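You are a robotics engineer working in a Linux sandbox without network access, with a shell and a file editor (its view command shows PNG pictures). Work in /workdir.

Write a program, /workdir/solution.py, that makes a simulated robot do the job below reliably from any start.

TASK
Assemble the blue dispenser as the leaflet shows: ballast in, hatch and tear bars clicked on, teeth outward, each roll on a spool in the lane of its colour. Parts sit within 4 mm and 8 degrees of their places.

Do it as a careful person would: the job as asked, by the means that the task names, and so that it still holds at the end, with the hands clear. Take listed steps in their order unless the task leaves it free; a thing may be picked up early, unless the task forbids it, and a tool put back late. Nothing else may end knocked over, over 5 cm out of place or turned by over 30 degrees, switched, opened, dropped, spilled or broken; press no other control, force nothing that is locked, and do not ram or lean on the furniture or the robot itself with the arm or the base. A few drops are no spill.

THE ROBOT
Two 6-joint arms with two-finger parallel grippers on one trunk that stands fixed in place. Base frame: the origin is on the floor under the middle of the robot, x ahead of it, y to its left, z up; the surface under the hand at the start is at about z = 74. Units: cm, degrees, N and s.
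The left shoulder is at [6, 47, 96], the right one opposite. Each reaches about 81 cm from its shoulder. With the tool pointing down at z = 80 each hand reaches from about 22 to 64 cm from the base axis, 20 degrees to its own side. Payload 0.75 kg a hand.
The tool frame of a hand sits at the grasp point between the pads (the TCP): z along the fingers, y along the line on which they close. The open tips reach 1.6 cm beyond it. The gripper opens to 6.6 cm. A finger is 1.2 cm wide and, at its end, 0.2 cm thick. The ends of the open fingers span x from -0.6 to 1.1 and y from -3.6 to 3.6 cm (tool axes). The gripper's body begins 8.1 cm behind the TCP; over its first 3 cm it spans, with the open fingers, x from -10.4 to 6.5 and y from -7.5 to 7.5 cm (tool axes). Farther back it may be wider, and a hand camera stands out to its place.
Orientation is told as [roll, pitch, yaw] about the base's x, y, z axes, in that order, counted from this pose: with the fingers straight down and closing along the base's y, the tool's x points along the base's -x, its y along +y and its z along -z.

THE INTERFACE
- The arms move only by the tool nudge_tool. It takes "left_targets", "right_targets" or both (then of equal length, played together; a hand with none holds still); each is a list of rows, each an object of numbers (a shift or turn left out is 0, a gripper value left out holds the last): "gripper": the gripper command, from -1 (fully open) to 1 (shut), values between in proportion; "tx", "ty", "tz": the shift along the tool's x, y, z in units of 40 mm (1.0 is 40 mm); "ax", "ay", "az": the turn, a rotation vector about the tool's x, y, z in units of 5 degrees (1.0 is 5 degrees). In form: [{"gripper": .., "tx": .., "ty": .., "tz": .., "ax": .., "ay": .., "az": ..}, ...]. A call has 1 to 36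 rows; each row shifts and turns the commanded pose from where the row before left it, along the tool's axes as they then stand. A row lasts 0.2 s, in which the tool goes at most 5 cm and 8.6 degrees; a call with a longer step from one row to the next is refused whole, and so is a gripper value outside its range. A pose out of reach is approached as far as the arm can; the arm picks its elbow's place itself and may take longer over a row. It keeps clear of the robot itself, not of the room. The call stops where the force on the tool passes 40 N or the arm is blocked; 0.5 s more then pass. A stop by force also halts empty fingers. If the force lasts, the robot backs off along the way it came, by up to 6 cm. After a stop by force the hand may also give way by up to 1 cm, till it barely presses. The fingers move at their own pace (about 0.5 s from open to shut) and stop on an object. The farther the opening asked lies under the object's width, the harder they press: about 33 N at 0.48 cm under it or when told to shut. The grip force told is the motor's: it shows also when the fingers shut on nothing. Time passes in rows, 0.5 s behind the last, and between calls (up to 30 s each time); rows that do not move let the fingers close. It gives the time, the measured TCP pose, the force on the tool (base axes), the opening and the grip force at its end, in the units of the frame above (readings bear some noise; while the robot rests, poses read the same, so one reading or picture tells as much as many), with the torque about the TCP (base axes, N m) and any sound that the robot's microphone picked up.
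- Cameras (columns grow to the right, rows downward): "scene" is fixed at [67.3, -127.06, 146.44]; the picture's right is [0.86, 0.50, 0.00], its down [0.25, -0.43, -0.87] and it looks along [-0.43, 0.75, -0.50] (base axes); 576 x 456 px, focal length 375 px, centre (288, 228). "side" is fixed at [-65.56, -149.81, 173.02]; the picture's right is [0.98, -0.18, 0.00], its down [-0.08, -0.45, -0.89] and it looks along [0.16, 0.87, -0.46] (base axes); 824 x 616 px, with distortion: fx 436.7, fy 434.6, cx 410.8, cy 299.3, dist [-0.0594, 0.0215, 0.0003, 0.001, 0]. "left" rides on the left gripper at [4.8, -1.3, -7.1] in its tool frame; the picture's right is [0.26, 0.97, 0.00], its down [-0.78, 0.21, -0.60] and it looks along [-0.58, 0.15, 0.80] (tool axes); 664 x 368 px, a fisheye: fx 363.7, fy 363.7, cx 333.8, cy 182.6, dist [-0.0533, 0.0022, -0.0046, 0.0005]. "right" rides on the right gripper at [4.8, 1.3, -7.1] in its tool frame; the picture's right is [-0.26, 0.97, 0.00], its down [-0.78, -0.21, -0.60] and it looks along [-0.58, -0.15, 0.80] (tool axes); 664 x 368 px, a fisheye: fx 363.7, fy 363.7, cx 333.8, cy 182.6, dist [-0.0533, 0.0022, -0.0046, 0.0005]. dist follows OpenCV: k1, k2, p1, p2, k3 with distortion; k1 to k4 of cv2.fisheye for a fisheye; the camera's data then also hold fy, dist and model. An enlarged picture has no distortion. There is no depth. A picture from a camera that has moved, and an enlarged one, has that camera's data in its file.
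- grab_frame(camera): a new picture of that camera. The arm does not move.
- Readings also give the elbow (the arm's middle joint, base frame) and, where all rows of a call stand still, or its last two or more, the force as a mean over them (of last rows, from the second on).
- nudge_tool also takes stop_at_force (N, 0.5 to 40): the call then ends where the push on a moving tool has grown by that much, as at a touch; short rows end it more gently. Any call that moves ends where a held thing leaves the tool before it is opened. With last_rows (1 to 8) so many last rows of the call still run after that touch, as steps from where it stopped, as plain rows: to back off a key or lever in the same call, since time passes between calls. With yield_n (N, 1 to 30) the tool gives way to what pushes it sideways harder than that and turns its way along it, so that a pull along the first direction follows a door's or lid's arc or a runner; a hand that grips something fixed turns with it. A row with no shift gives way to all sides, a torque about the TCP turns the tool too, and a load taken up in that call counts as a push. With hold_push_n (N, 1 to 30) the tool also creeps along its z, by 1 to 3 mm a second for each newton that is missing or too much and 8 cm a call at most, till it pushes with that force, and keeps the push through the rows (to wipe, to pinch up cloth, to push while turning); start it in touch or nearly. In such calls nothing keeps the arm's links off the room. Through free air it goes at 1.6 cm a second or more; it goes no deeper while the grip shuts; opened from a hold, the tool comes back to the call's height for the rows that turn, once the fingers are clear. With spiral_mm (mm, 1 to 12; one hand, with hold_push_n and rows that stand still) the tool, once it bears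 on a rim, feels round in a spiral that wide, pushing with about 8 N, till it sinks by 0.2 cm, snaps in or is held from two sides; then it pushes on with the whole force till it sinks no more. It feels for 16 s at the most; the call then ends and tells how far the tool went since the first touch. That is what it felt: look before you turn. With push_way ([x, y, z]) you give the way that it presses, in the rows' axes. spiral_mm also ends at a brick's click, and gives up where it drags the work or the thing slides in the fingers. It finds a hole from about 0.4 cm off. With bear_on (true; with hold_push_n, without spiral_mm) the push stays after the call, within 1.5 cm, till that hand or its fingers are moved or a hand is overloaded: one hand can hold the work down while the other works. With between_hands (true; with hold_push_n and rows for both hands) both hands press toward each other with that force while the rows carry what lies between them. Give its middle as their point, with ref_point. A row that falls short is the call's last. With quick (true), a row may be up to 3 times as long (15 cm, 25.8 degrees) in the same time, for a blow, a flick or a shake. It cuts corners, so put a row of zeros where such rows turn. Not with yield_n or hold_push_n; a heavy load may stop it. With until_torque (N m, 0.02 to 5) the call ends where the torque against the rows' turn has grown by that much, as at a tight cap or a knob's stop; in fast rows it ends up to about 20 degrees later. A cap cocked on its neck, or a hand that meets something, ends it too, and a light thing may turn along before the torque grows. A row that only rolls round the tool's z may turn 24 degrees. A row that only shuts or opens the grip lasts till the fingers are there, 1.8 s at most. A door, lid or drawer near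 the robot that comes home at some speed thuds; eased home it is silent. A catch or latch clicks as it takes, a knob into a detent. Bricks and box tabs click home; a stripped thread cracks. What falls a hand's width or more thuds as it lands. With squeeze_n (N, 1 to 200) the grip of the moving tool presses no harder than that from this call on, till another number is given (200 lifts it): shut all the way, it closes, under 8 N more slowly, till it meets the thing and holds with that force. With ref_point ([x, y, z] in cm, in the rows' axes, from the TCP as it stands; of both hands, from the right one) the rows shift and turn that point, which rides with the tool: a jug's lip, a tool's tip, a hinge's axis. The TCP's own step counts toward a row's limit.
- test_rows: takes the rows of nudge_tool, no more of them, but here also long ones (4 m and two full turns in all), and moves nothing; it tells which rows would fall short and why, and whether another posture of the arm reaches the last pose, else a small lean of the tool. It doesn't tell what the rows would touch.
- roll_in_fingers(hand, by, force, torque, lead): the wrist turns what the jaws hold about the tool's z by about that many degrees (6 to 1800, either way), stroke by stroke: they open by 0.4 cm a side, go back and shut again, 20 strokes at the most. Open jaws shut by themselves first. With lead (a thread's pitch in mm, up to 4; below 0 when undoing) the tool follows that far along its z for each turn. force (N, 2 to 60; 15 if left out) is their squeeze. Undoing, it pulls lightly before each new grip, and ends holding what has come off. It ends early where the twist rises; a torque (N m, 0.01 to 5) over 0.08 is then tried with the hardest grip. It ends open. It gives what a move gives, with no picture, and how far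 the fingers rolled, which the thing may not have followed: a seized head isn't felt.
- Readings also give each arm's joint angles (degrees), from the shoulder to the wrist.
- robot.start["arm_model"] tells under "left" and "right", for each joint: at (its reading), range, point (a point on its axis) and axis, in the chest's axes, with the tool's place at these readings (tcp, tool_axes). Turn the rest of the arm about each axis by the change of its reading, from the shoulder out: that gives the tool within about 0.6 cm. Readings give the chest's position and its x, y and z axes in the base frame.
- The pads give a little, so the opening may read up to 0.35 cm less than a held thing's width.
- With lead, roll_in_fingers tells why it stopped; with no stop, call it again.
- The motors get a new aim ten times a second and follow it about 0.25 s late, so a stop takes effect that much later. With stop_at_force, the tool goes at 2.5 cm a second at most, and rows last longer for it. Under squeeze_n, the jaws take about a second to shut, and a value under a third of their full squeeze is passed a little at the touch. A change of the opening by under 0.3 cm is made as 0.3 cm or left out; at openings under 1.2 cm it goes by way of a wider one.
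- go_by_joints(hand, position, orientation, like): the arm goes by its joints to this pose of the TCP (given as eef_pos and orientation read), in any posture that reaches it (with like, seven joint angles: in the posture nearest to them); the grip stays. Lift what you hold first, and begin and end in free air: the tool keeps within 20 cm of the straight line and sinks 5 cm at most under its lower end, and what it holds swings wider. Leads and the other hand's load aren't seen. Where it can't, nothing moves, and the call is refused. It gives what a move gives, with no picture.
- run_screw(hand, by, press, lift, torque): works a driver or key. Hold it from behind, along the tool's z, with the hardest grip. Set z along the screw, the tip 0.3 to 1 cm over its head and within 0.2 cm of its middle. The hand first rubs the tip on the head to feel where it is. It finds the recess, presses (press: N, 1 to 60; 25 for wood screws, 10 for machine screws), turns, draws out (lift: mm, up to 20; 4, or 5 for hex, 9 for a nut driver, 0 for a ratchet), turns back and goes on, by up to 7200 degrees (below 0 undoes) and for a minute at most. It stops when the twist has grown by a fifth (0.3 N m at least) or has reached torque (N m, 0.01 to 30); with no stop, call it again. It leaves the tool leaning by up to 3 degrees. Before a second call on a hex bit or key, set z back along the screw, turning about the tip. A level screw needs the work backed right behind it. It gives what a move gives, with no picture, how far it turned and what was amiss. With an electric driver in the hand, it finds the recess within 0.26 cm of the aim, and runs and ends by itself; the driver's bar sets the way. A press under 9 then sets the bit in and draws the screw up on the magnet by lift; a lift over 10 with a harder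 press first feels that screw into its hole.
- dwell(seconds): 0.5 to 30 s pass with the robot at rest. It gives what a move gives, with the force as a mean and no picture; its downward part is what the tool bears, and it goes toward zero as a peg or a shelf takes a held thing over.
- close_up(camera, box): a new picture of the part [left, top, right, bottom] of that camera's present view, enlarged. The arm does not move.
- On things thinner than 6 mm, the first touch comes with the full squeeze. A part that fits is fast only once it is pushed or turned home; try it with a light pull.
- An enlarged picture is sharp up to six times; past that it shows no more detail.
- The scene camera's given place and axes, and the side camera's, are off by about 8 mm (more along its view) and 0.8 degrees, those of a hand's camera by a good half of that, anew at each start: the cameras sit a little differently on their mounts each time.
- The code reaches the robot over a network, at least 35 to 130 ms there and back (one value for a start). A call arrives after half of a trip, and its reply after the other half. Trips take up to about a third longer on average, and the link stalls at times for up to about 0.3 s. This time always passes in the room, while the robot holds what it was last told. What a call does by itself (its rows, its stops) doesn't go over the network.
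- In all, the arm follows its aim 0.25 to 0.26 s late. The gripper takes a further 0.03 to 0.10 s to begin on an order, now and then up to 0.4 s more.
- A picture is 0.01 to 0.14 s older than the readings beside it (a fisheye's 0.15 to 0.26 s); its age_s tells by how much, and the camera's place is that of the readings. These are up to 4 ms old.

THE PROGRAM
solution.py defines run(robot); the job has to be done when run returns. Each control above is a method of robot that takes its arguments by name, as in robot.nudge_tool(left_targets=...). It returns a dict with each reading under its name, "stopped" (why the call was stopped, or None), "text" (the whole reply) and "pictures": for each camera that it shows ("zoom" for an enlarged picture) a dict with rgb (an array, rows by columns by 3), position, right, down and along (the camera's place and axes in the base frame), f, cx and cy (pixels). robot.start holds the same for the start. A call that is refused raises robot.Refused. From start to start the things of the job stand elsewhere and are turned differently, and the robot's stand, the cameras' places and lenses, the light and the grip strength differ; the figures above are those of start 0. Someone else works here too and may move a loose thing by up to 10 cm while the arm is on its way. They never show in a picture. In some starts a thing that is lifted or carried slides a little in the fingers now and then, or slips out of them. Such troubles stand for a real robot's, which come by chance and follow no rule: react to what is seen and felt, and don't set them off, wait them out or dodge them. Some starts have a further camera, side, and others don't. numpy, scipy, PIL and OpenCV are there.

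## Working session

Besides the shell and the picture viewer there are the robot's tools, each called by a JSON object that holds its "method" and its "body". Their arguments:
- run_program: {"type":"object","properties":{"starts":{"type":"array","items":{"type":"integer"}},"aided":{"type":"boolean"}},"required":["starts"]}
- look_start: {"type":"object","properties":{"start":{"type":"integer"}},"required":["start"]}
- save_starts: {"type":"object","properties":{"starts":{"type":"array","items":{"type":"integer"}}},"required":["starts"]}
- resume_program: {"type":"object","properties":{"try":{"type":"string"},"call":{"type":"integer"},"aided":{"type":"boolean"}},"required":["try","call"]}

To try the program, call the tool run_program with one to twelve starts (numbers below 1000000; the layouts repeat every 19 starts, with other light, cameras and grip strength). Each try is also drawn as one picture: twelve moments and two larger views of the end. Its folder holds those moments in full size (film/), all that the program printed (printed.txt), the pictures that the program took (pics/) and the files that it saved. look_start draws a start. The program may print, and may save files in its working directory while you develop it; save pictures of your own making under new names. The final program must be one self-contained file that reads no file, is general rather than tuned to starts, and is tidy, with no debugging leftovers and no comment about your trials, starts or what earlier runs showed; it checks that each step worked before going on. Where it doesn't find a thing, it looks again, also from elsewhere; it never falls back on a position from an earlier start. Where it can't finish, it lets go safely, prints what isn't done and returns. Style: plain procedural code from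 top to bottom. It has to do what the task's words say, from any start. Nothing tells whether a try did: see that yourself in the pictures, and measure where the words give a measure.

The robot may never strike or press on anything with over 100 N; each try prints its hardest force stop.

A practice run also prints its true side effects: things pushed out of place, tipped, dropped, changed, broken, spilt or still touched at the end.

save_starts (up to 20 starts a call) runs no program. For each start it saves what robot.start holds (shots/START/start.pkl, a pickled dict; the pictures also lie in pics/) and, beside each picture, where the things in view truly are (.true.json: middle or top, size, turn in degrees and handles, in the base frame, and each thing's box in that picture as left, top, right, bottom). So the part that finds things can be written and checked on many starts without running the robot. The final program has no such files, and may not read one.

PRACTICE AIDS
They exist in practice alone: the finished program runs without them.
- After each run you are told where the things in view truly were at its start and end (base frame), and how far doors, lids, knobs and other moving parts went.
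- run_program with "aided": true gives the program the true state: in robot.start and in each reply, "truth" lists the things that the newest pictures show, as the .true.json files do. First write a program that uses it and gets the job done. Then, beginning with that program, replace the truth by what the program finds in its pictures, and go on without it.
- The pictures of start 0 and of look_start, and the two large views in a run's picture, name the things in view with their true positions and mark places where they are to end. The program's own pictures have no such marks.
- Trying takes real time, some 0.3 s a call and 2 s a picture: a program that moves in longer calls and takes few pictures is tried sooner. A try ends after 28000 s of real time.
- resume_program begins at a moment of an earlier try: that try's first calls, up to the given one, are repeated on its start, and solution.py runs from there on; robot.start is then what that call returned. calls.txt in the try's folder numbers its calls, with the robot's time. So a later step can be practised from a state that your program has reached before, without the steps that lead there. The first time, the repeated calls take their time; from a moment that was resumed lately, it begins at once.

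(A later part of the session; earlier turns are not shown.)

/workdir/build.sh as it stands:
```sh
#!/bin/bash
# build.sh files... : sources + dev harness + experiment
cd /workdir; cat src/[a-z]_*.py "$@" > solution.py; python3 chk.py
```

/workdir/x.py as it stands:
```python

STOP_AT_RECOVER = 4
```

```bash
cd /workdir && cat src/a_core.py
```

```text
"""Assembles the three-lane tape dispenser with two arms and their hand cameras. Units: cm, degrees, N."""
import itertools

import cv2
import numpy as np
from scipy import ndimage
from scipy.optimize import least_squares
from scipy.spatial import ConvexHull, cKDTree
from scipy.spatial.transform import Rotation

TABLE = 74.0
HANDS = ("right", "left")
OTHER = {"right": "left", "left": "right"}
DOWN = np.diag([-1.0, 1.0, -1.0])   # tool axes with the fingers straight down
OPEN = 6.6
TIP = np.array([0.33, 0.0, 1.5])    # middle between the fingertips, in the tool frame

STATE = {}                          # the robot, its last reply, the things found
ARM = {}                            # for each hand: calibration, joints, command, load


class Trouble(Exception):
    """A step that did not work."""


# ---------------------------------------------------------------- poses

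inv = np.linalg.inv
norm = np.linalg.norm


def pose(place=(0, 0, 0), axes=np.eye(3)):
    T = np.zeros(np.broadcast_shapes(np.shape(place)[:-1], np.shape(axes)[:-2]) + (4, 4))
    T[..., :3, :3], T[..., :3, 3], T[..., 3, 3] = axes, place, 1
    return T


def turn(axis, degrees):
    c, s = np.cos(np.radians(degrees)), np.sin(np.radians(degrees))
    if axis == "x":
        return np.array([[1, 0, 0], [0, c, -s], [0, s, c]])
    if axis == "y":
        return np.array([[c, 0, s], [0, 1, 0], [-s, 0, c]])
    return np.array([[c, -s, 0], [s, c, 0], [0, 0, 1]])


def apply(T, points):
    """Points, moved by one pose or by each of many."""
    return np.asarray(points, float) @ np.swapaxes(T[..., :3, :3], -1, -2) + (T[:, None, :3, 3] if T.ndim > 2 else T[:3, 3])


def from_six(six):
    return pose(six[..., :3], Rotation.from_rotvec(np.radians(six[..., 3:])).as_matrix())


def to_six(T):
    return np.r_[T[:3, 3], Rotation.from_matrix(T[:3, :3]).as_rotvec(degrees=True)]


def lifted(T, height):
    return pose((0, 0, height)) @ T


def turned(T, degrees):
    """The pose turned about the upright line through its own origin."""
    return pose(T[:3, 3], turn("z", degrees) @ T[:3, :3])


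def heading(vector):
    return np.degrees(np.arctan2(vector[1], vector[0]))


def tipped(T):
    """How far a pose is from upright."""
    return np.degrees(np.arccos(np.clip(T[2, 2], -1, 1)))


def flat(x, y, yaw, z=TABLE):
    return pose((x, y, z), turn("z", yaw))


def slid(old, new):
    """The pose old, shifted and turned as far towards new as it can go without rising or tilting."""
    return pose(np.r_[new[:2, 3], old[2, 3]], turn("z", to_six(new @ inv(old))[5]) @ old[:3, :3])


def gap(A, B):
    """Distance and angle between two poses."""
    six = to_six(inv(A) @ B)
    return norm(six[:3]), norm(six[3:])


def unlike(items, poses, distance, angle):
    """The items whose poses differ by that distance or angle from those of all items kept before them."""
    kept = []
    for item, T in zip(items, poses):
        if all(np.any(np.array(gap(T, other)) > (distance, angle)) for _, other in kept):
            kept.append((item, T))
    return [item for item, _ in kept]


def straight(A, B, step=1.0):
    six = to_six(inv(A) @ B)
    count = max(1, int(np.ceil(max(norm(six[:3]) / step, norm(six[3:]) / (2 * step)))))
    return [A @ from_six(six * i / count) for i in range(1, count + 1)]


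# ---------------------------------------------------------------- the arms' kinematics

SHOULDER = {"left": np.array([6.0, 47.0, 96.0]), "right": np.array([6.0, -47.0, 96.0])}
AXES = "zyyzyz"
LINKS = np.array([[0, 0, 0], [5.955, 0, 30], [0, 0, 30], [0, 0, 0], [0, 0, 19.97], [0, 0, 0]])
LINK_MASS = np.array([0, 0.79, 0.32, 0.41, 0.115, 0.55])
LINK_MIDDLE = np.array([[0, 0, 0], [2, 0, 20], [0, 0, 10.5], [0, 0, -5], [0, 0, 4.7], [-1, 0, -8]])
JOINT_MIN = np.array([-100, -60, 24, -150, 12, -170])
JOINT_MAX = np.array([100, 70, 165, 150, 121, 170])


def forward(hand, q):
    """Tool pose, the joints' places and axes, and the gravity torque on each joint."""
    R, p = np.eye(3), SHOULDER[hand]
    axes, places, middles = [], [], []
    for axis, angle, link, middle in zip(AXES, q, LINKS, LINK_MIDDLE):
        axes.append(R[:, "xyz".index(axis)])
        places.append(p)
        R = R @ turn(axis, angle)
        middles.append(p + R @ middle)
        p = p + R @ link
    axes, places = np.array(axes), np.array(places)
    mass = np.cumsum(LINK_MASS[::-1])[::-1, None]
    lever = np.cumsum((np.array(middles) * LINK_MASS[:, None])[::-1], axis=0)[::-1] - places * mass
    return pose(p, R), places, axes, 0.0981 * (axes[:, 1] * lever[:, 0] - axes[:, 0] * lever[:, 1])


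def backward(hand, T):
    """Joint angles for one tool pose or many; not numbers beyond the arm's length."""
    x, y, z = np.moveaxis(T[..., :3, 3] - LINKS[4, 2] * T[..., :3, 2] - SHOULDER[hand], -1, 0)
    out, upper, fore = np.hypot(x, y), norm(LINKS[1]), LINKS[2, 2]
    cosine = (out ** 2 + z ** 2 - upper ** 2 - fore ** 2) / (2 * upper * fore)
    bend, crank = np.arccos(np.where(np.abs(cosine) < 1, cosine, np.nan)), np.arctan2(LINKS[1, 0], LINKS[1, 2])
    swing, pitch = np.arctan2(y, x), np.arctan2(out, z) - np.arctan2(fore * np.sin(bend), upper + fore * cosine) + bend
    ahead, left, up = np.moveaxis(T[..., :3, :3], (-2, -1), (0, 1))
    radial, across = np.cos(swing) * ahead + np.sin(swing) * left, np.cos(swing) * left - np.sin(swing) * ahead
    under, along = np.cos(pitch) * radial - np.sin(pitch) * up, np.sin(pitch) * radial + np.cos(pitch) * up
    wrist = np.arctan2(across[2], under[2]), np.arccos(np.clip(along[2], -1, 1)), np.arctan2(along[1], -along[0])
    return np.degrees(np.stack([swing, pitch - bend - crank, bend + crank, *wrist], axis=-1))


def true_pose(hand, q, calibration=None):
    """Where the fingers are at these joint readings."""
    offset, flex, flange = ARM[hand]["calibration"] if calibration is None else calibration
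    return forward(hand, q + offset + flex * forward(hand, q)[3])[0] @ from_six(flange)


def joints_for(hand, T):
    """The joint readings that bring the fingers to T."""
    offset, flex, flange = ARM[hand]["calibration"]
    q = backward(hand, T @ inv(from_six(flange))) - offset
    q = q - flex * forward(hand, q)[3]
    if not np.all((q > JOINT_MIN) & (q < JOINT_MAX)):
        raise Trouble("a pose is out of the %s arm's reach" % hand)
    return q


def strain(hand, T):
    """How awkward each of these tool poses is for the arm; infinite out of reach."""
    q = backward(hand, T) - ARM[hand]["calibration"][0]
    beyond = np.maximum((-80, -40, 55, 0, 36, -110) - q, q - (80, 50, 140, 0, 106, 110)).clip(0)
    cost = np.sum((beyond / (10, 10, 14, 90, 11, 40)) ** 2, axis=-1)
    return np.where(np.all((q > JOINT_MIN + 4) & (q < JOINT_MAX - 4), axis=-1), cost, np.inf)


def tool(hand):
    return true_pose(hand, ARM[hand]["q"])


def read_pose(reply, hand):
    axes = Rotation.from_euler("xyz", reply[hand + "_orientation"], degrees=True).as_matrix() @ DOWN
    return pose(reply[hand + "_eef_pos"], axes)


def take_readings(reply):
    heard = reply.get("text", "").partition("heard:")[2].partition("\n")[0]
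    if "snap" in heard or "pop" in heard:
        STATE["snapped"] = heard.rfind("snap") > heard.rfind("pop")
    for hand in HANDS:
        q = backward(hand, read_pose(reply, hand))
        if not np.isnan(q).any():
            ARM[hand]["q"] = q
        ARM[hand]["opening"] = reply[hand + "_opening"]


def where(thing):
    return tool(thing["hand"]) @ thing["in_hand"] if thing.get("hand") else thing["T"]


def forget(thing):
    STATE["things"] = [other for other in STATE["things"] if other is not thing]
    STATE["lost at"] = where(thing)[:2, 3]


def nudge(hand, rows, **options):
    """One call of nudge_tool, after which the hands must still hold what they held; tells why it stopped."""
    reply = STATE["robot"].nudge_tool(**{hand + "_targets": rows}, **options)
    take_readings(reply)
    if reply["stopped"] or "hold_push_n" in options:
        ARM[hand]["command"], ARM[hand]["side"] = ARM[hand]["q"] + SAG, np.zeros(6)
    for arm in ARM.values():
        thing = arm["holds"]
        if thing and arm["opening"] < thing["width"] - 0.5:
            arm["holds"] = None
            forget(thing)
            raise Trouble("the %s slipped out of the fingers" % thing["kind"])
    return reply["stopped"]


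# ---------------------------------------------------------------- motion against the joints' friction

SLACK = np.array([0.33, 2.4, 0.75, 0.5, 0.8, 0.5])        # dead band of each joint
SAG = np.array([0.0, -0.6, 0.28, 0.0, -0.2, -0.05])       # middle of that band
STICK = np.array([0.06, 0.04, 0.1, 0.2, 0.12, 0.3])       # steps too small to be worth a joint's jump
BACK = np.array([0.8, 3.2, 1.4, 1.2, 1.6, 1.2])           # enough to get each joint moving the other way
STIFFNESS = np.array([34, 94, 280, 18, 14, 10])           # N m per radian


def send(hand, commands, opening=None, **options):
    """Plays commanded joint angles as rows of nudge_tool; returns why it stopped, or None."""
    arm = ARM[hand]
    rows, T = [], forward(hand, arm["command"])[0]
    for command in commands:
        for target in straight(T, forward(hand, command)[0], 4.2):
            six = to_six(inv(T) @ target) / [4, 4, 4, 5, 5, 5]
            rows.append(dict(zip(("tx", "ty", "tz", "ax", "ay", "az"), six.tolist())))
            T = target
    if opening is not None:
        rows[0]["gripper"] = float(np.clip(1 - opening / 3.3, -1, 1))
    arm["command"] = commands[-1]
    for first in range(0, len(rows), 35):
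        stopped = nudge(hand, rows[first:first + 35] + [{}], **options)
        if stopped:
            return stopped
    return None


def follow(hand, path, opening=None, **options):
    """Moves through joint readings, crossing each joint's dead band where it turns back."""
    arm = ARM[hand]
    reached, lag, side = arm["q"].copy(), arm["command"] - arm["q"], arm["side"].copy()
    commands = []
    for q in path:
        moves = np.abs(q - reached) > STICK
        new_side = np.where(moves, np.sign(q - reached), side)
        lag = lag + (new_side - side) * SLACK / 2
        reached, side = np.where(moves, q, reached), new_side
        commands.append(reached + lag)
    arm["side"] = side
    return send(hand, commands, opening, **options)


def settle(hand, T, within=0.06, tries=10, point=TIP, way=(0, 0, -1)):
    """Backs off and comes in again along way until a point of the tool is that near; returns its miss."""
    arm = ARM[hand]
    goal, behind = joints_for(hand, T), joints_for(hand, pose(-0.5 * np.array(way)) @ T)
    side = np.where((np.abs(goal - behind) > 0.05) | (arm["side"] == 0), np.copysign(1, goal - behind), arm["side"])
    for attempt in range(tries + 1):
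        miss = apply(T, point) - apply(tool(hand), point)
        across = norm(miss - way * np.array(miss @ way))
        left = max(across, abs(miss @ way) / 2.5, gap(tool(hand), T)[1] / 12)
        if left < within * (1 + attempt / tries) or attempt == tries:
            return left
        aim = arm["command"] + (side - arm["side"]) * SLACK / 2 + (goal - arm["q"]) * (1 if attempt < 2 else 0.55)
        arm["side"] = side
        if send(hand, [aim - side * BACK * share for share in (1, 1, 0.5, 0.25, 0)]):
            return left


def slide(hand, T, opening=None, step=1.0, **options):
    """Moves the fingers along a straight line."""
    return follow(hand, [joints_for(hand, P) for P in straight(tool(hand), T, step)], opening, **options)


def joint_line(hand, a, b, step=3.0):
    distance, angle = gap(forward(hand, a)[0], forward(hand, b)[0])
    count = 1 + int(max(distance / step, angle / (2 * step), np.abs(b - a).max() / (2 * step)))
    return [a + (b - a) * i / count for i in range(1, count + 1)]


def grip(hand, opening, **options):
    send(hand, [ARM[hand]["command"]] * 4, opening, **options)
    return ARM[hand]["opening"]


def wiggle(hand, radius):
    """Circles the hand's aim twice on the level, as far out as radius, and back to the middle."""
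    T = forward(hand, ARM[hand]["command"])[0]
    shifts = [turn("z", 45 * i) @ (radius * min(1, i / 5, (18 - i) / 3), 0, 0) for i in range(1, 19)]
    send(hand, backward(hand, pose(shifts) @ T))


def press(hand, force, rows):
    """Lets the hand sink straight down until it bears with that force."""
    here, below = (forward(hand, joints_for(hand, lifted(tool(hand), height)))[0] for height in (0, -0.3))
    way = (inv(here) @ below)[:3, 3]
    nudge(hand, [{}] * rows, hold_push_n=force, push_way=(way / norm(way)).tolist())


def bear_down(hand, force):
    """Presses on what the fingers already touch, aiming aside so that the soft joints push straight down."""
    T, places, axes, _ = forward(hand, ARM[hand]["q"] + ARM[hand]["calibration"][0])
    levers = np.cross(axes, apply(T, TIP) - places)
    way = -levers.T @ (levers[:, 2] / STIFFNESS)
    way /= norm(way)
    nudge(hand, [{}] * 12, hold_push_n=float(np.clip(-force * way[2], 1, 30)), push_way=(way @ T[:3, :3]).tolist())
```

```bash
cd /workdir && echo "STOP_AT_RECOVER = 12" > x.py && ./build.sh dev.py x.py; cat src/b_edges.py
```

```text
unused: ['STOP_AT_RECOVER']

# ---------------------------------------------------------------- shapes, as convex solids with edges

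def box(x0, x1, y0, y1, z0, z1):
    return [(x, y, z) for x in (x0, x1) for y in (y0, y1) for z in (z0, z1)]


def slab(x0, x1, outline):
    return [(x, y, z) for x in (x0, x1) for y, z in outline]


def loop(points):
    return [(points[i - 1], points[i]) for i in range(len(points))]


def circle(radius, z, count=48):
    return [(radius * np.cos(a), radius * np.sin(a), z) for a in np.arange(count) * 2 * np.pi / count]


def faces(solid):
    planes = ConvexHull(np.array(solid, float)).equations
    return planes[np.unique(planes.round(4), axis=0, return_index=True)[1]]


def shape(solids, lines=(), rounded=(), step=0.2):
    """Points along the edges of solids and along drawn lines; rounded solids only hide what is behind."""
    planes = [faces(solid) for solid in solids]
    edges = [(a, b, True) for a, b in lines]
    for solid, own in zip(solids, planes):
        touching = np.abs(np.array(solid) @ own[:, :3].T + own[:, 3]) < 1e-3
        for i, j in itertools.combinations(range(len(solid)), 2):
            shared = own[touching[i] & touching[j], :3]
            if len(shared) == 2 and shared[0] @ shared[1] < 0.85:
                edges.append((solid[i], solid[j], False))
    points, ways, drawn = [], [], []
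    for a, b, is_line in edges:
        a, b = np.array(a, float), np.array(b, float)
        count = max(1, int(norm(b - a) / step))
        points += [a + (b - a) * (k + 0.5) / count for k in range(count)]
        ways += [(b - a) / norm(b - a)] * count
        drawn += [is_line] * count
    points, ways = np.array(points), np.array(ways)
    u = np.cross(ways, [0.31, 0.57, 0.76])
    u /= norm(u, axis=1, keepdims=True)
    filled = np.zeros(len(points))
    for a in np.arange(24) * np.pi / 12 if solids else ():
        probe = points + 0.02 * (np.cos(a) * u + np.sin(a) * np.cross(ways, u))
        filled += np.any([(probe @ own[:, :3].T + own[:, 3]).max(1) < 0 for own in planes], axis=0)
    real = np.array(drawn) | ((np.abs(filled - 12) > 1.5) & (filled < 22))
    return {"points": points[real], "ways": ways[real], "planes": planes + [faces(solid) for solid in rounded]}


def thinned(model, keep):
    return dict(model, points=model["points"][keep], ways=model["ways"][keep])


def hidden(planes, points, eye, grazing=0.0):
    """Which points have a solid before them, or within that angle (in radians) of their line of sight."""
    result = np.zeros(len(points), bool)
    rays = eye - points
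    cones = grazing * norm(rays, axis=1, keepdims=True)
    for own in planes:
        outside, rate = points @ own[:, :3].T + own[:, 3] + 0.03, rays @ own[:, :3].T - cones
        along = -outside / np.where(np.abs(rate) < 1e-9, 1e-9, rate)
        result |= np.where(rate < 0, along, 0).max(1).clip(0) < np.where(rate >= 0, along, 1).min(1).clip(None, 1)
    return result


def fingers(opening, length, margin=0.0):
    """The two wedge-shaped fingers in the tool frame."""
    return [[(TIP[0] + x, side * (opening / 2 + y), TIP[2] - back + (0 if back else margin))
             for back in (0, length)
             for x in (0.5 + 0.192 * back + margin, -0.5 - 0.363 * back - margin)
             for y in (-0.01 + 0.101 * back - margin, 0.175 + 0.443 * back + margin)] for side in (-1, 1)]


def finger_planes(opening):
    """The fingers with their round bosses, as far as they hide things."""
    bosses = [[(1.9 + x, side * (opening / 2 + y), z - 5.08) for x, z, _ in circle(0.88, 0, 12) for y in (0.95, 2.7)]
              for side in (-1, 1)]
    return [faces(solid) for solid in fingers(opening, 8.0, 0.06) + bosses]


def body_shape():
    half, end, deck, floor, wall, notch = 8.9, 10.75, 3.79, 1.02, 1.75, 2.45
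    solids = [box(-half, half, -end, end, 0, floor), box(-half, half, -end, -6.88, floor, deck),
              box(-half, half, -3.84, -2.37, floor, deck), box(-half, -5.03, -6.88, -3.84, floor, deck),
              box(5.03, half, -6.88, -3.84, floor, deck)]
    front = [(-2.37, floor), (-2.37, 4.55), (-0.7, 6.71), (1.13, 8.55), (2.67, 9.13)]
    back = [(4.85, 9.13), (6.38, 8.88), (8.94, 7.36), (end, 4.02), (end, floor)]
    lines = []
    for x in LANES:
        solids.append(slab(x - 1.79, x + 1.79, [(-end, deck), (-10.46, 6.99), (-8.58, 6.99), (-7.99, deck)]))
        solids.append(box(x - 1.07, x + 1.07, -9.8, -9.25, 6.99, 7.55))
        for a, b in ((x - wall, x - notch), (x + wall, x + notch)):
            solids.append(slab(a, b, front + [(3.3, 8.1), (3.3, floor)]))
            solids.append(slab(a, b, back + [(4.23, floor), (4.23, 8.1)]))
            solids.append(box(a, b, 3.3, 4.23, floor, 6.52))
        lines += loop([(x - 1.51, -3.19, deck), (x + 1.51, -3.19, deck), (x + 1.51, -2.45, deck), (x - 1.51, -2.45, deck)])
        lines += loop([(x - 1.63, -end, 0.95), (x + 1.63, -end, 0.95), (x + 1.63, -end, 2.8), (x - 1.63, -end, 2.8)])
    borders = [-half] + [x + side * notch for x in LANES for side in (-1, 1)] + [half]
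    solids += [slab(a, b, front + back) for a, b in zip(borders[::2], borders[1::2])]
    return shape(solids, lines)


def tube(inner, outer, z0, z1, count=16):
    rims = [circle(radius, z, count) for radius in (inner / np.cos(np.pi / count), outer) for z in (z0, z1)]
    return [[rim[i - 1] for rim in rims] + [rim[i] for rim in rims] for i in range(count)]


def round_shape(circles, rounded, drums):
    """Circles (radius, height) on both faces of a thing that is alike either way up; drums show an outline."""
    rims = [np.array(circle(radius, side * z, int(16 + 40 * radius))) for radius, z in circles for side in (-1, 1)]
    points = np.vstack(rims)
    ways = np.cross([0, 0, 1], points)
    return dict(points=points, ways=ways / norm(ways, axis=1, keepdims=True), drums=drums,
                planes=[faces(solid) for solid in rounded])


def bar_shape():
    teeth = [(0.1505 * (i - 11), -1.395 if i % 2 else -1.245, 1.11) for i in range(23)]
    block = box(-1.695, 1.695, -0.785, 0.785, 0, 1.11)
    socket = loop([(-1.17, -0.36, 0), (1.17, -0.36, 0), (1.17, 0.36, 0), (-1.17, 0.36, 0)])
    model = shape([block, box(-1.695, 1.695, -1.23, -0.785, 0.91, 1.11)], list(zip(teeth, teeth[1:])) + socket, step=0.1)
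    x, y, z = model["points"].T
    x[(np.abs(x) > 1.69) & (y > -0.785) & (z > 1.1)] *= 0.977      # the block's ends are bevelled
    return dict(thinned(model, np.abs(y + 1.23) > 1e-3),
                from_afar=shape([block, box(-1.695, 1.695, -1.32, -0.785, 0.91, 1.11)], socket, step=0.15))


def board_shape():
    rims = [line for y in HOLES for line in loop(np.add(circle(0.45, 1.2, 24), (0, y, 0)))]
    return shape([box(-3.6, 3.6, -14, 14, 0, 1.2)], rims, step=0.3)


LANES = (-5.61, 0.0, 5.61)
HOLES = (-10.0, 0.0, 10.0)
ROLL_EDGES, ROLL_WALL = [(5.41, 1.5), (4.06, 1.5), (3.82, 1.5)], tube(3.82, 5.41, -1.5, 1.5)
SPOOL_EDGES = [(3.59, 1.5), (3.3, 1.5), (3.3, 0.2), (0.8, 0.2), (0.8, 1.5), (0.32, 2.2)]
SPOOL_CORE = [circle(radius, -z, 16) + circle(radius, z, 16) for radius, z in ((3.5, 0.2), (0.8, 1.5), (0.4, 2.1))]
STUBS = [(0.4, -2.1, -1.6), (0.4, 1.6, 2.1)]
MODELS = {"body": body_shape(), "bar": bar_shape(),
          "ballast": shape([box(-4.885, 4.885, -1.385, 1.385, 0, 1.18), box(-2.48, 2.48, -0.585, 0.585, 1.18, 2.08)]),
          "hatch": shape([box(-4.88, 4.88, -1.43, 1.43, 0, 0.45), box(-5.37, 5.37, -1.865, 1.865, 0.45, 0.73),
                          box(-2.125, 2.125, -0.575, 0.575, 0.73, 1.8)]),
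          "board": board_shape(),
          "roll": round_shape(ROLL_EDGES, ROLL_WALL, [(5.41, -1.4, 1.4)]),
          "spool": round_shape(SPOOL_EDGES + [(3.75, 1.34)], tube(3.3, 3.62, -1.5, 1.5) + SPOOL_CORE
                               + tube(3.5, 3.75, -1.3, 1.3, 12), [(3.75, -1.2, 1.2)] + STUBS),
          "reel": round_shape(ROLL_EDGES + SPOOL_EDGES, tube(3.3, 5.41, -1.5, 1.5) + SPOOL_CORE,
                              [(5.41, -1.4, 1.4)] + STUBS)}
SQUASH = pose((0, 4.6, 0.8), np.diag([1, 0.96, 1])) @ pose((0, -4.6, -0.8))     # of a roll that is held by its wall
PLAY = 0.15     # of a spool in its roll
MODELS.update({"pinched " + kind: dict(MODELS[kind], squashed=True) for kind in ("roll", "reel")})


# ---------------------------------------------------------------- pictures, and fitting shapes to them

def project(picture, points):
    """Pixels of points given in the camera's axes."""
    x, y, z = np.moveaxis(points, -1, 0)
    if picture.get("model") == "fisheye":
        radius = np.hypot(x, y) + 1e-9
        angle = np.arctan2(radius, z)
        scale = angle * np.polyval([*picture["dist"][::-1], 1], angle * angle) / radius
    else:
        scale = 1 / np.maximum(z, 1e-3)
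    return np.stack([picture["cx"] + picture["f"] * scale * x, picture["cy"] + picture.get("fy", picture["f"]) * scale * y], -1)


def prepared(hand, picture):
    """Adds what the fits need: the camera's true pose, a smoothed copy, and what stands before the lens."""
    arm = ARM[hand]
    return dict(picture, hand=hand, q=arm["q"], camera=tool(hand) @ arm["mount"], maps={},
                smooth=cv2.GaussianBlur(np.sqrt(picture["rgb"].astype(np.float32) + 10), (0, 0), 0.8),
                screens=[(arm["mount"], finger_planes(arm["opening"]))])


def wide_view(hand):
    return prepared(hand, STATE["robot"].grab_frame(camera=hand)["pictures"][hand])


def close_view(hand, points, margin=15):
    """An enlarged picture that takes in these points of the room."""
    lens = ARM[hand]["lens"]
    height, width = lens["rgb"].shape[:2]
    pixels = project(lens, apply(inv(tool(hand) @ ARM[hand]["mount"]), np.atleast_2d(points)))
    low, high = pixels.min(0).clip(0, (width, height)), pixels.max(0).clip(0, (width, height))
    half = int(np.clip((high - low).max() / 2 + margin, 40, height / 2))
    u, v = ((low + high) / 2).clip(half, (width - half, height - half)).astype(int).tolist()
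    reply = STATE["robot"].close_up(camera=hand, box=[u - half, v - half, u + half, v + half])
    return prepared(hand, reply["pictures"]["zoom"])


def in_sight(picture, points):
    """Which points (camera axes) lie in the picture with nothing before them."""
    height, width = picture["rgb"].shape[:2]
    pixels = project(picture, points)
    seen = (points[:, 2] > 1) & np.all((pixels > 3) & (pixels < (width - 4, height - 4)), axis=1)
    for frame, planes in picture["screens"]:
        seen[seen] = ~hidden(planes, apply(frame, points[seen]), frame[:3, 3])
    return seen


def visible(model, picture, T):
    """The edge points that show in the picture, spread evenly over it."""
    eye = inv(T)[:3, 3]
    if picture["f"] / norm(eye) < 20:
        model = model.get("from_afar", model)
    for radius, z0, z1 in model.get("drums", ()):
        if norm(eye[:2]) > radius + 0.5:
            spread = np.degrees(np.arccos(radius / norm(eye[:2])))
            sides = [turn("z", heading(eye) + side * spread) @ (radius, 0, z)
                     for side in (-1, 1) for z in np.arange(z0, z1, 0.1)]
            model = dict(model, points=np.vstack([model["points"], sides]),
                         ways=np.vstack([model["ways"], [(0, 0, 1)] * len(sides)]))
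    seen = in_sight(picture, apply(T, model["points"]))
    seen[seen] = ~hidden(model["planes"], model["points"][seen], eye, 0.05)
    model = thinned(model, seen)
    if not seen.any():
        return model
    if model.get("squashed"):
        tape = norm(model["points"][:, :2], axis=1, keepdims=True) > 3.8
        model["points"] = np.where(tape, apply(SQUASH, model["points"]), model["points"] + (0, PLAY, 0))
    pixels = project(picture, apply(T, model["points"]))
    spacing = np.clip(np.ptp(pixels, axis=0).max() / 70, 1, 7)
    return thinned(model, np.unique((pixels // spacing) @ (1, 1e4), return_index=True)[1])


def edge_pixels(model, picture, T):
    pixels = project(picture, apply(T, model["points"]))
    along = project(picture, apply(T, model["points"] + 0.01 * model["ways"])) - pixels
    return pixels, along / (norm(along, axis=-1, keepdims=True) + 1e-9)


def nearest_edges(model, picture, T, reach):
    """For each model point the image edge beside it: its pixel, its normal and its strength."""
    pixels, along = edge_pixels(model, picture, T)
    normal, steps = np.c_[-along[:, 1], along[:, 0]], np.arange(-reach - 2, reach + 3)
    profile = 0
    for shift in range(-2, 3):
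        at = ((pixels + shift * along)[:, None] + steps[None, :, None] * normal[:, None]).astype(np.float32)
        profile = profile + cv2.remap(picture["smooth"], at[..., 0], at[..., 1], cv2.INTER_LINEAR,
                                      borderMode=cv2.BORDER_REPLICATE) / 5
    slope = norm(profile[:, 2:] - profile[:, :-2], axis=2)
    before, here, after = slope[:, :-2], slope[:, 1:-1], slope[:, 2:]
    strength = np.where((here >= before) & (here > after) & (here > 0.15), np.minimum(here / 0.8, 1), 0)
    offset = steps[2:-2] + (0.5 * (before - after) / np.minimum(before - 2 * here + after, -1e-6)).clip(-1, 1)
    best = np.arange(len(pixels)), (strength * np.exp(-0.5 * (steps[2:-2] / (0.6 * reach)) ** 2)).argmax(1)
    return pixels + normal * offset[best][:, None], normal, strength[best]


def fit(model, picture, T, spread, reaches=(12, 9, 7, 5, 4, 3, 3), frame=None, six=np.zeros(6)):
    """Draws the pose T (camera axes) onto the picture's edges. It may go by about spread along and about
    the axes of a frame, beginning at six. Returns the share of edge points that match, and the pose."""
    frame = T if frame is None else frame
    within, prior = inv(frame) @ T, np.diag(4 / np.square(spread))
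    for reach in reaches:
        seen = visible(model, picture, frame @ from_six(six) @ within)
        if len(seen["points"]) < 12:
            return 0.0, T
        found, normal, strength = nearest_edges(seen, picture, frame @ from_six(six) @ within, reach)

        def misses(at):
            return ((found - project(picture, apply(frame @ from_six(at) @ within, seen["points"]))) * normal).sum(-1)

        for _ in range(3):
            miss, *nudged = misses(six + 1e-3 * np.eye(7, 6, -1))
            slopes, weight = (miss - nudged).T / 1e-3, strength / (1 + (miss / (0.25 * reach)) ** 2) ** 2
            six = six + np.linalg.solve(slopes.T @ (slopes * weight[:, None]) + prior,
                                        slopes.T @ (weight * miss) - prior @ six)
    return np.mean(strength * (np.abs(misses(six)) < 0.4 * reaches[-1])), frame @ from_six(six) @ within


def best_fit(fits):
    return max(fits, key=lambda pair: pair[0])


def edge_maps(picture, shrink):
    """How strongly an edge of each of eight directions passes through each pixel of a shrunk picture."""
    if shrink not in picture["maps"]:
        small = cv2.resize(picture["smooth"], None, fx=1 / shrink, fy=1 / shrink, interpolation=cv2.INTER_AREA)
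        gx, gy = cv2.Sobel(small, cv2.CV_32F, 1, 0) / 4, cv2.Sobel(small, cv2.CV_32F, 0, 1) / 4
        maps = []
        for angle in np.arange(8, dtype=np.float32) * np.float32(np.pi / 8):
            across = norm(gx * np.cos(angle) + gy * np.sin(angle), axis=2)
            along = norm(gy * np.cos(angle) - gx * np.sin(angle), axis=2)
            edge = np.clip(across - 1.5 * along - 0.1, 0, 0.6) / 0.6
            maps.append(cv2.GaussianBlur(edge, (0, 0), 1.2) - cv2.GaussianBlur(edge, (0, 0), 6))
        picture["maps"][shrink] = np.array(maps)
    return picture["maps"][shrink]


def directions(along):
    return np.round(np.arctan2(along[..., 0], -along[..., 1]) / (np.pi / 8)).astype(int) % 8


def search(model, picture, guesses, reach, shrink=3):
    """Shifts each guess across the picture by up to reach pixels; returns them, best match first."""
    reach = max(1, int(reach / shrink))
    maps = np.pad(edge_maps(picture, shrink), ((0, 0), (reach + 1,) * 2, (reach + 1,) * 2))
    sample = thinned(model, np.random.default_rng(0).permutation(len(model["points"]))[:750])
    results = []
    for T in guesses:
        seen = visible(sample, picture, T)
        if len(seen["points"]) < 12:
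            continue
        pixels, along = edge_pixels(seen, picture, T)
        bins, corners = directions(along), np.round((pixels + 0.5) / shrink + 0.5).astype(int)
        score = sum(maps[b, v:v + 2 * reach + 1, u:u + 2 * reach + 1] for b, (u, v) in zip(bins, corners))
        dv, du = (np.array(np.unravel_index(score.argmax(), score.shape)) - reach) * shrink
        middle = apply(T, seen["points"]).mean(0)
        shift = np.array([du, dv, 0]) * middle[2] / picture["f"]
        results.append((score.max() / (len(bins) + 20), pose(shift) @ T))
    return [T for _, T in sorted(results, key=lambda result: -result[0])]


def explore(model, picture, T, spread, frame):
    """Scatters poses round T and lets the best ones climb on to the picture's edges.
    Returns their shifts and turns in the frame, best match first."""
    random, seen = STATE["random"], visible(model, picture, T)
    if len(seen["points"]) < 12:
        return np.zeros((1, 6))
    seen = thinned(seen, random.permutation(len(seen["points"]))[:130])
    size = np.ptp(project(picture, apply(T, seen["points"])), axis=0).max()

    def scores(sixes, coarseness):
        shrink = int(np.clip(coarseness * size / 500, 1, coarseness))
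        maps = edge_maps(picture, shrink)
        pixels, along = edge_pixels(seen, picture, frame @ from_six(sixes.reshape(-1, 6)) @ inv(frame) @ T)
        at = (pixels / shrink).astype(int)
        u, v = np.moveaxis(at.clip(0, np.array(maps.shape[:0:-1]) - 1), -1, 0)
        return (maps[directions(along), v, u] * (u == at[..., 0]) * (v == at[..., 1])).sum(1).reshape(sixes.shape[:-1])

    sixes = random.normal(size=(1500, 6)) * spread * random.uniform(0, 1.6, (1500, 1))
    sixes = sixes[np.argsort(-scores(sixes, 10))]
    for keep, coarseness, step in ((20, 10, 0.3), (16, 6, 0.2), (12, 6, 0.12), (8, 3, 0.08), (6, 3, 0.04)):
        tries = sixes[:keep, None] + random.normal(size=(keep, 50, 6)) * spread * step * np.linspace(0, 1.3, 50)[:, None]
        marks = scores(tries, coarseness)
        sixes = tries[np.arange(keep), marks.argmax(1)][np.argsort(-marks.max(1))]
    return sixes
```

```bash
cd /workdir && cat src/g_plan.py
```

```text
# ---------------------------------------------------------------- choosing grasps

LAST_RESORT = 150
TILTS = (0, 14, -14, 26, -26, 36, -36, 44, -44, 50, -50)
# Where the fingertips go, the axis along which they close, the width there, the opening to come with, a cost.
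PINCHES = {"ballast": [((0, 0, 1.4), 1, 1.15, 2.4, 0), ((0, 0, 1.35), 0, 4.95, OPEN, 5)],
           "hatch": [((0, 0, 0.92), 1, 1.15, 3.0, 0), ((0, 0, 0.92), 0, 4.25, 6.0, 5)],
           "bar": [((0, 0, 0.3), 0, 3.35, 5.0, 0), ((0, -0.3, 0.35), 1, 2.0, 3.8, 20)],
           "spool": [((0, 0, 0.5), 1, 1.6, 3.2, 0)],
           "roll": [((0, 4.615, 0.4), 1, 1.5, 3.4, 0)], "reel": [((0, 4.355, 0.42), 1, 1.9, 3.4, 0)]}
FINGERTIPS = ((0, 0, 0), 1, 0, 0, 0)
ROUGH_PINCHES = {"ballast": [((x, 0, 0.6), *across, 0) for x in (-3.7, 3.7) for across in ((1, 2.75, 4.6), (2, 1.15, 2.8))]
                 + [((0, 0, 1.65), 1, 1.15, 3.0, 0), ((0, 0, 1.65), 0, 4.95, OPEN, 0)],
                 "hatch": [((x, 0, 0.55), 1, 3.7, 5.4, 0) for x in (-4.2, 4.2)] + [((x, 0, 0.37), 2, 0.7, 2.2, 0) for x in (-3.8, 3.8)]
                 + [((0, 0, 1.25), 1, 1.15, 3.0, 0), ((0, 0, 1.25), 0, 4.25, 6.0, 0)],
                 "bar": [((0, 0, 0.55), 0, 3.35, 4.5, 0), ((0, -0.25, 0.6), 1, 2.0, 3.4, 0), ((0, 0, 0.55), 2, 1.1, 2.6, 0)],
                 "spool": [((0, 0, 0.85), 1, 1.6, 3.2, 0), ((0, 2.9, 0), 2, 3.0, 5.0, 0)],
                 "roll": [((0, 4.615, 0.7), 1, 1.5, 3.4, 0), ((0, 4.3, 0), 2, 3.0, 5.0, 0)],
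                 "reel": [((0, 4.355, 0.75), 1, 2.0, 3.4, 0), ((0, 3.3, 0), 2, 3.0, 5.4, 0)]}


def grasp(pinch, tip, axes, cost, out, rough=False):
    """A way to hold a thing, in the thing's frame: G is the tool's pose, out the way by which it comes and goes."""
    return dict(zip(("point", "axis", "width", "opening"), pinch), G=pose(tip - axes @ TIP, axes), cost=pinch[4] + cost,
                out=np.array(out), rough=rough)


def backed(hold, distance):
    return pose(distance * hold["out"]) @ hold["G"]


def grasps_from_above(kind):
    """Grasps for a thing that stands upright; each may lean about the line on which the fingers close."""
    result = []
    for pinch, tilt, flip in itertools.product(PINCHES[kind], TILTS, (0, 180)):
        axes = turn("z", 90 * (pinch[1] == 0) + flip) @ DOWN @ turn("y", tilt)
        tip = pinch[0] + np.r_[0.55 * (kind in ("roll", "reel")) * axes[:2, 2], 0.5 * abs(axes[2, 0])]
        hard_to_measure = kind == "bar" and 0 < tilt < 45
        result.append(grasp(pinch, tip, axes, (tilt / 25) ** 2 + 2 * hard_to_measure, (0, 0, 1)))
    return result


def pokes():
    """Ways to bring the shut fingertips down on the origin."""
    leans = [turn("z", yaw) @ DOWN @ turn("y", tilt) for yaw in range(0, 360, 20) for tilt in TILTS]
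    return [grasp(FINGERTIPS, np.sign(axes[2, 0]) * axes[:, 0] / 2, axes, 10 * axes[2, 0] ** 2, (0, 0, 1)) for axes in leans]


def grasps_across_faces():
    """Grasps over both faces of a roll and the rim of its spool."""
    pinch = ((0, 3.15, 0), 2, 3.0, OPEN, 0)
    leans = [(turn("z", skew) @ turn("x", 90) @ turn("z", flip), (skew / 10) ** 2) for skew in (0, 12, -12, 24, -24) for flip in (0, 180)]
    return [dict(grasp(pinch, pinch[0], axes, cost, -axes[:, 2]), height=10.7) for axes, cost in leans]


def rough_grasps(thing):
    """Grasps, some of them askew, that only serve to fetch a thing that has fallen over or lies in a tight place."""
    lying, result = thing["T"][:3, :3], []
    samples = STATE["random"].uniform((-1, -1, -52, -0.4), (1, 1, 52, 0.7), (1200, 4))
    for pinch, (skew, slant, tilt, depth), flip in itertools.product(ROUGH_PINCHES[thing["kind"]], samples, (0, 180)):
        line, skew, slant = lying[:, pinch[1]], skew * (16 if pinch[1] == 0 else 32), 24 * slant * abs(slant)
        rise = np.degrees(np.arcsin(line[2].clip(-1, 1))) + slant
        overlap = 0.55 + depth + np.radians(0.3 * abs(tilt) - 0.5 * pinch[2] * abs(slant))
        if abs(rise) < 50 and overlap > 0.35:
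            level = lying.T @ turn("z", heading(line) - 90 + skew) @ turn("x", rise)
            axes = level @ turn("z", flip) @ DOWN @ turn("y", tilt)
            cost = (tilt / 25) ** 2 + (skew / 12) ** 2 + (slant / 6) ** 2 + ((1.1 - overlap) / 0.25) ** 2
            result.append(grasp(pinch, pinch[0] - depth * level[:, 2], axes, cost, level[:, 2], True))
    return result


def alike(kind, T):
    """The poses in which a thing looks the same as at T."""
    angles = range(0, 360, 10) if kind in ROUND else (0,) if kind == "bar" else (0, 180)
    return np.array([T @ flat(0, 0, angle, 0) for angle in angles])


def distances(thing, points):
    """How near each point comes to a thing's solids; below zero inside."""
    local = apply(inv(thing["T"]), points)
    corners = np.vstack(hulls(thing))
    near = np.all((local > corners.min(0) - 2) & (local < corners.max(0) + 2), axis=1)
    result = np.full(len(points), 2.0)
    if near.any():
        result[near] = np.min([(local[near] @ own[:, :3].T + own[:, 3]).max(1) for own in MODELS[thing["kind"]]["planes"]], axis=0)
    return result


def crowding(T, opening, things, ground):
    """How tight the room is round a hand at T; infinite where it would touch something."""
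    own = hand_points(opening)
    points, margin = apply(T, own), 0.07 * (TIP[2] - own[:, 2])
    if headroom(points - np.outer(margin, (0, 0, 1)), ground) < 0.2:
        return np.inf
    room = min([1.0] + [(distances(thing, points) - margin).min() for thing in things])
    return np.inf if room < 0.08 else 0.3 / room - 0.3


def effort(hand, poses, height=4.5):
    """The strain of coming down to these poses from a height."""
    return np.maximum(strain(hand, poses), strain(hand, lifted(poses, height)))


def options_for(holds, poses, things, extra=None, hands=HANDS):
    """For each hand and grasp that works at one of a thing's poses: (cost, hand, grasp, the index of the pose)."""
    ground, result = heights(0.5, ()), []
    for hand, hold in itertools.product(hands, holds):
        opening = hold["opening"] if extra is None else min(OPEN, hold["width"] + extra)
        costs, best = effort(hand, poses @ hold["G"], hold.get("height", 4.5)) + hold["cost"] / 2, (np.inf,)
        for i in np.argsort(costs):
            if costs[i] >= best[0]:
                break
            cost = costs[i] + crowding(poses[i] @ hold["G"], opening, things, ground)
            best = (cost, hand, hold, i) if cost < best[0] else best
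        result += [best] * (len(best) > 1)
    return sorted(result, key=lambda option: option[0])


def free_spots(thing):
    """Poses in which a thing can be put down on the table, by place and turn, and how tight each is; infinite if it is taken."""
    room = ndimage.distance_transform_edt(widened(STATE["tabletop"], 2) & (heights(0.5, standing(thing)) <= TABLE)) * CELL
    sampled = np.all(cells(PLAN) % np.where(room < 5, 2, 4)[..., None] == 0, axis=2)
    places = PLAN[sampled & STATE["tabletop"] & (room > 1.5) & (PLAN[..., 0] < 76)]
    turns = np.array([flat(0, 0, yaw) @ RESTS[thing["kind"]][0] for yaw in range(0, 360, 15)])
    spots = pose(np.c_[places, np.zeros(len(places))])[:, None] @ turns
    corners = np.array(hulls(thing)[0])
    rim = np.vstack([(corners + np.roll(corners, shift, axis=0)) / 2 for shift in (0, 4)] + [corners / 2])
    points = np.moveaxis(spots[..., :2, :3] @ rim.T + spots[..., :2, 3:], -2, -1)
    spare = room[tuple(np.moveaxis(cells(points), -1, 0))].min(-1)
    return spots[spare.any(1)], np.where(spare > 0, 6 / (spare + 0.1), np.inf)[spare.any(1)]


def stopover(thing, picks, places):
    """Where to put a thing down between one of the picks and one of the grasps that can place it."""
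    spots, tight = free_spots(thing)
    things, ground, drop = standing(thing), heights(0.5, ()), 0.8 if thing.get("hand") else 0.2
    first, second = (np.array([cost + (tight + hold["cost"]) / 2 + effort(hand, spots @ hold["G"]) for cost, hand, hold, _ in options])
                     for options in (picks, places))
    then = np.broadcast_to(second.min(0).argmin(1)[:, None] if thing["kind"] in ROUND else np.arange(tight.shape[1]), tight.shape)
    totals = first.min(0) + np.take_along_axis(second.min(0), then, 1) + 0.03 * norm(spots[..., :2, 3] - (32, 0), axis=-1)

    def roomiest(options, costs, T):
        return cheapest((costs[k] - costs.min() + crowding(T @ options[k][2]["G"], options[k][2]["opening"], things, ground), options[k])
                        for k in np.argsort(costs)[:8] if costs[k] < np.inf)[:2]

    best = (np.inf, None, None)
    for i, j in zip(*np.unravel_index(np.argsort(totals, axis=None)[:600], totals.shape)):
        if totals[i, j] >= best[0]:
            break
        cost, pick = roomiest(picks, first[:, i, j], lifted(spots[i, j], drop))
        if totals[i, j] + cost < best[0]:
            cost += totals[i, j] + roomiest(places, second[:, i, then[i, j]], spots[i, then[i, j]])[0]
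            best = (cost, pick, spots[i, j]) if cost < best[0] else best
    return best


def held_grasp(thing):
    """The grasp in which a thing is held, as last measured."""
    return dict(thing["hold"], G=inv(thing["in_hand"]), cost=0)


def either_way_up(T):
    return np.vstack([alike("roll", T), alike("roll", T @ pose(axes=turn("y", 180)))])


def partners(kind, given, offers):
    """Which of the offered (cost, grasp) leave room for a hand that holds on: (cost, turn of the thing, grasp)."""
    leaving = cKDTree(np.vstack([apply(backed(given, back), hand_points(opening))
                                 for back, opening in ((0, given["width"]), (0, given["opening"]), (2, given["opening"]))]))
    result = []
    for cost, hold in offers:
        own = hand_points(hold["opening"])
        for spin in either_way_up(np.eye(4)) if kind in ROUND else alike(kind, np.eye(4)):
            room = min((leaving.query(apply(spin @ backed(hold, back), own), distance_upper_bound=6)[0] + 0.15 * own[:, 2]).min()
                       for back in (0, 3, 6))
            if room > (1.0 if kind == "bar" else 1.4):
                result.append((cost + hold["cost"] / 2 + 2 / room, spin, hold))
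    return result


def meeting(thing, pick, offers):
    """Where the other hand can take a thing over, in one of the offered (cost, grasp). Returns a cost and
    the thing's pose there, the turn of the thing to which the grasp applies, and the grasp."""
    _, giver, given, _ = pick
    options, ground, reel = partners(thing["kind"], given, offers), heights(2.0), thing["kind"] == "reel"
    if not options:
        return np.inf, None
    angles = STATE["random"].uniform((-180, 90 * reel, -180), (180, 180 - 90 * reel, 180), (30000, 3))
    poses = pose(STATE["random"].uniform((26, -20, 82), (52, 20, 104), (30000, 3)),
                 Rotation.from_euler("ZYZ", angles, degrees=True).as_matrix())

    def awkward(hand, hold, at):
        cost = np.maximum(*(strain(hand, at @ backed(hold, back)) for back in (0, 6)))
        return cost + (reel and hold["axis"] == 2) * (np.arccos(at[..., 2, 1].clip(-1, 1)) / 0.6) ** 2

    def in_free_air(hand, T, points):
        return headroom(arm_points(hand, joints_for(hand, T), points), ground) > 3

    laden, empty = hand_points(OPEN, dict(thing, in_hand=inv(given["G"]))), hand_points(OPEN)
    off_table = widened(~STATE["tabletop"], 4)[tuple(cells(poses[:, :3, 3]).T)]
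    giving = awkward(giver, given, poses) + (poses[:, 2, 3] - 82) / 6 + (poses[:, 1, 3] / 12) ** 2 + 4 * off_table
    best = [i for i in np.argsort(giving)[:1200] if giving[i] < np.inf and in_free_air(giver, poses[i] @ given["G"], laden)]
    totals = np.array([cost + giving[best] + awkward(OTHER[giver], hold, poses[best] @ spin) for cost, spin, hold in options])
    for i, j in zip(*np.unravel_index(np.argsort(totals, axis=None)[:1000], totals.shape)) if best else ():
        T, (_, spin, hold) = poses[best[j]], options[i]
        if totals[i, j] < np.inf and in_free_air(OTHER[giver], T @ spin @ hold["G"], empty):
            return totals[i, j], (T, spin, hold)
    return np.inf, None


def cheapest(ways):
    return min(ways, key=lambda way: way[0], default=(np.inf, None, None, None))


def varied(picks):
    """Those of the picks, the best first, that differ in their hand, pinch or lean."""
    return unlike(picks, [pose(SHOULDER[hand]) @ hold["G"] for _, hand, hold, _ in picks], 2, 30)


def detours(thing, picks, holds, places, stuck):
    """Ways from the picks to a grasp that can place the thing, by way of the table or of the other hand.
    For a thing that is stuck, or as a last resort, any spot will do where it can be taken properly."""
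    ways, proper = [], [(45 if stuck else LAST_RESORT, hand, hold, None) for hand in HANDS for hold in holds[:18]]
    for targets in (places, proper) if picks and thing["kind"] != "reel" else ():
        cost, pick, spot = stopover(thing, picks[:20] + varied(picks[20:])[:20], targets)
        ways.append((cost + 8, pick, "put down", spot))
    for count, pick in enumerate(varied(picks)[:70]):
        if count >= 12 and cheapest(ways)[0] < 50:
            break
        direct = [(place[0], place[2]) for place in places if place[1] != pick[1]]
        for toll, offers in ((10, direct[:12]), (26 + places[0][0], [(0, hold) for hold in holds if hold["cost"] % 5 < 2.2])):
            toll += pick[0] + (0 if thing["kind"] in ("roll", "reel") else 20)
            if toll + 3 < cheapest(ways)[0]:
                cost, detail = meeting(thing, pick, offers)
                ways.append((toll + cost, pick, "pass", detail))
    return ways


def plan(thing, goals, extra):
    """A cost, the pick to begin with, and what to do once the thing is held: ("place", the index of a goal),
    ("put down", a spot on the table) or ("pass", a meeting with the other hand)."""
    kind, upright, things = thing["kind"], grasps_from_above(thing["kind"]), standing(thing)
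    holds = grasps_across_faces() if kind == "reel" else upright
    places = options_for(holds, goals, things, extra)
    if not places:
        raise Trouble("no hand reaches the place of the %s" % kind)
    if thing.get("hand"):
        hold = held_grasp(thing)
        picks = [(0, thing["hand"], hold, None)]
        usable = [] if hold["rough"] or (kind == "reel" and hold["axis"] != 2) else [hold]
        ways = [(place[0] - 8, picks[0], "place", place[3]) for place in options_for(usable, goals, things, extra, [thing["hand"]])]
    else:
        poses = alike(kind, thing["T"])
        picks = options_for(upright, poses, things) if thing["T"][2, 2] > 0.85 else []
        ways = [(pick[0] + place[0], pick, "place", place[3]) for pick in picks for place in places
                if pick[1] == place[1] and pick[2] is place[2]]
    stuck = all(pick[2]["rough"] for pick in picks)
    if cheapest(ways)[0] > 14:
        ways += detours(thing, picks, holds, places, stuck)
    if cheapest(ways)[0] > 60 and not thing.get("hand"):
        ways += detours(thing, options_for(rough_grasps(thing), poses, things + [thing]), holds, places, stuck)
    return cheapest(ways)
```

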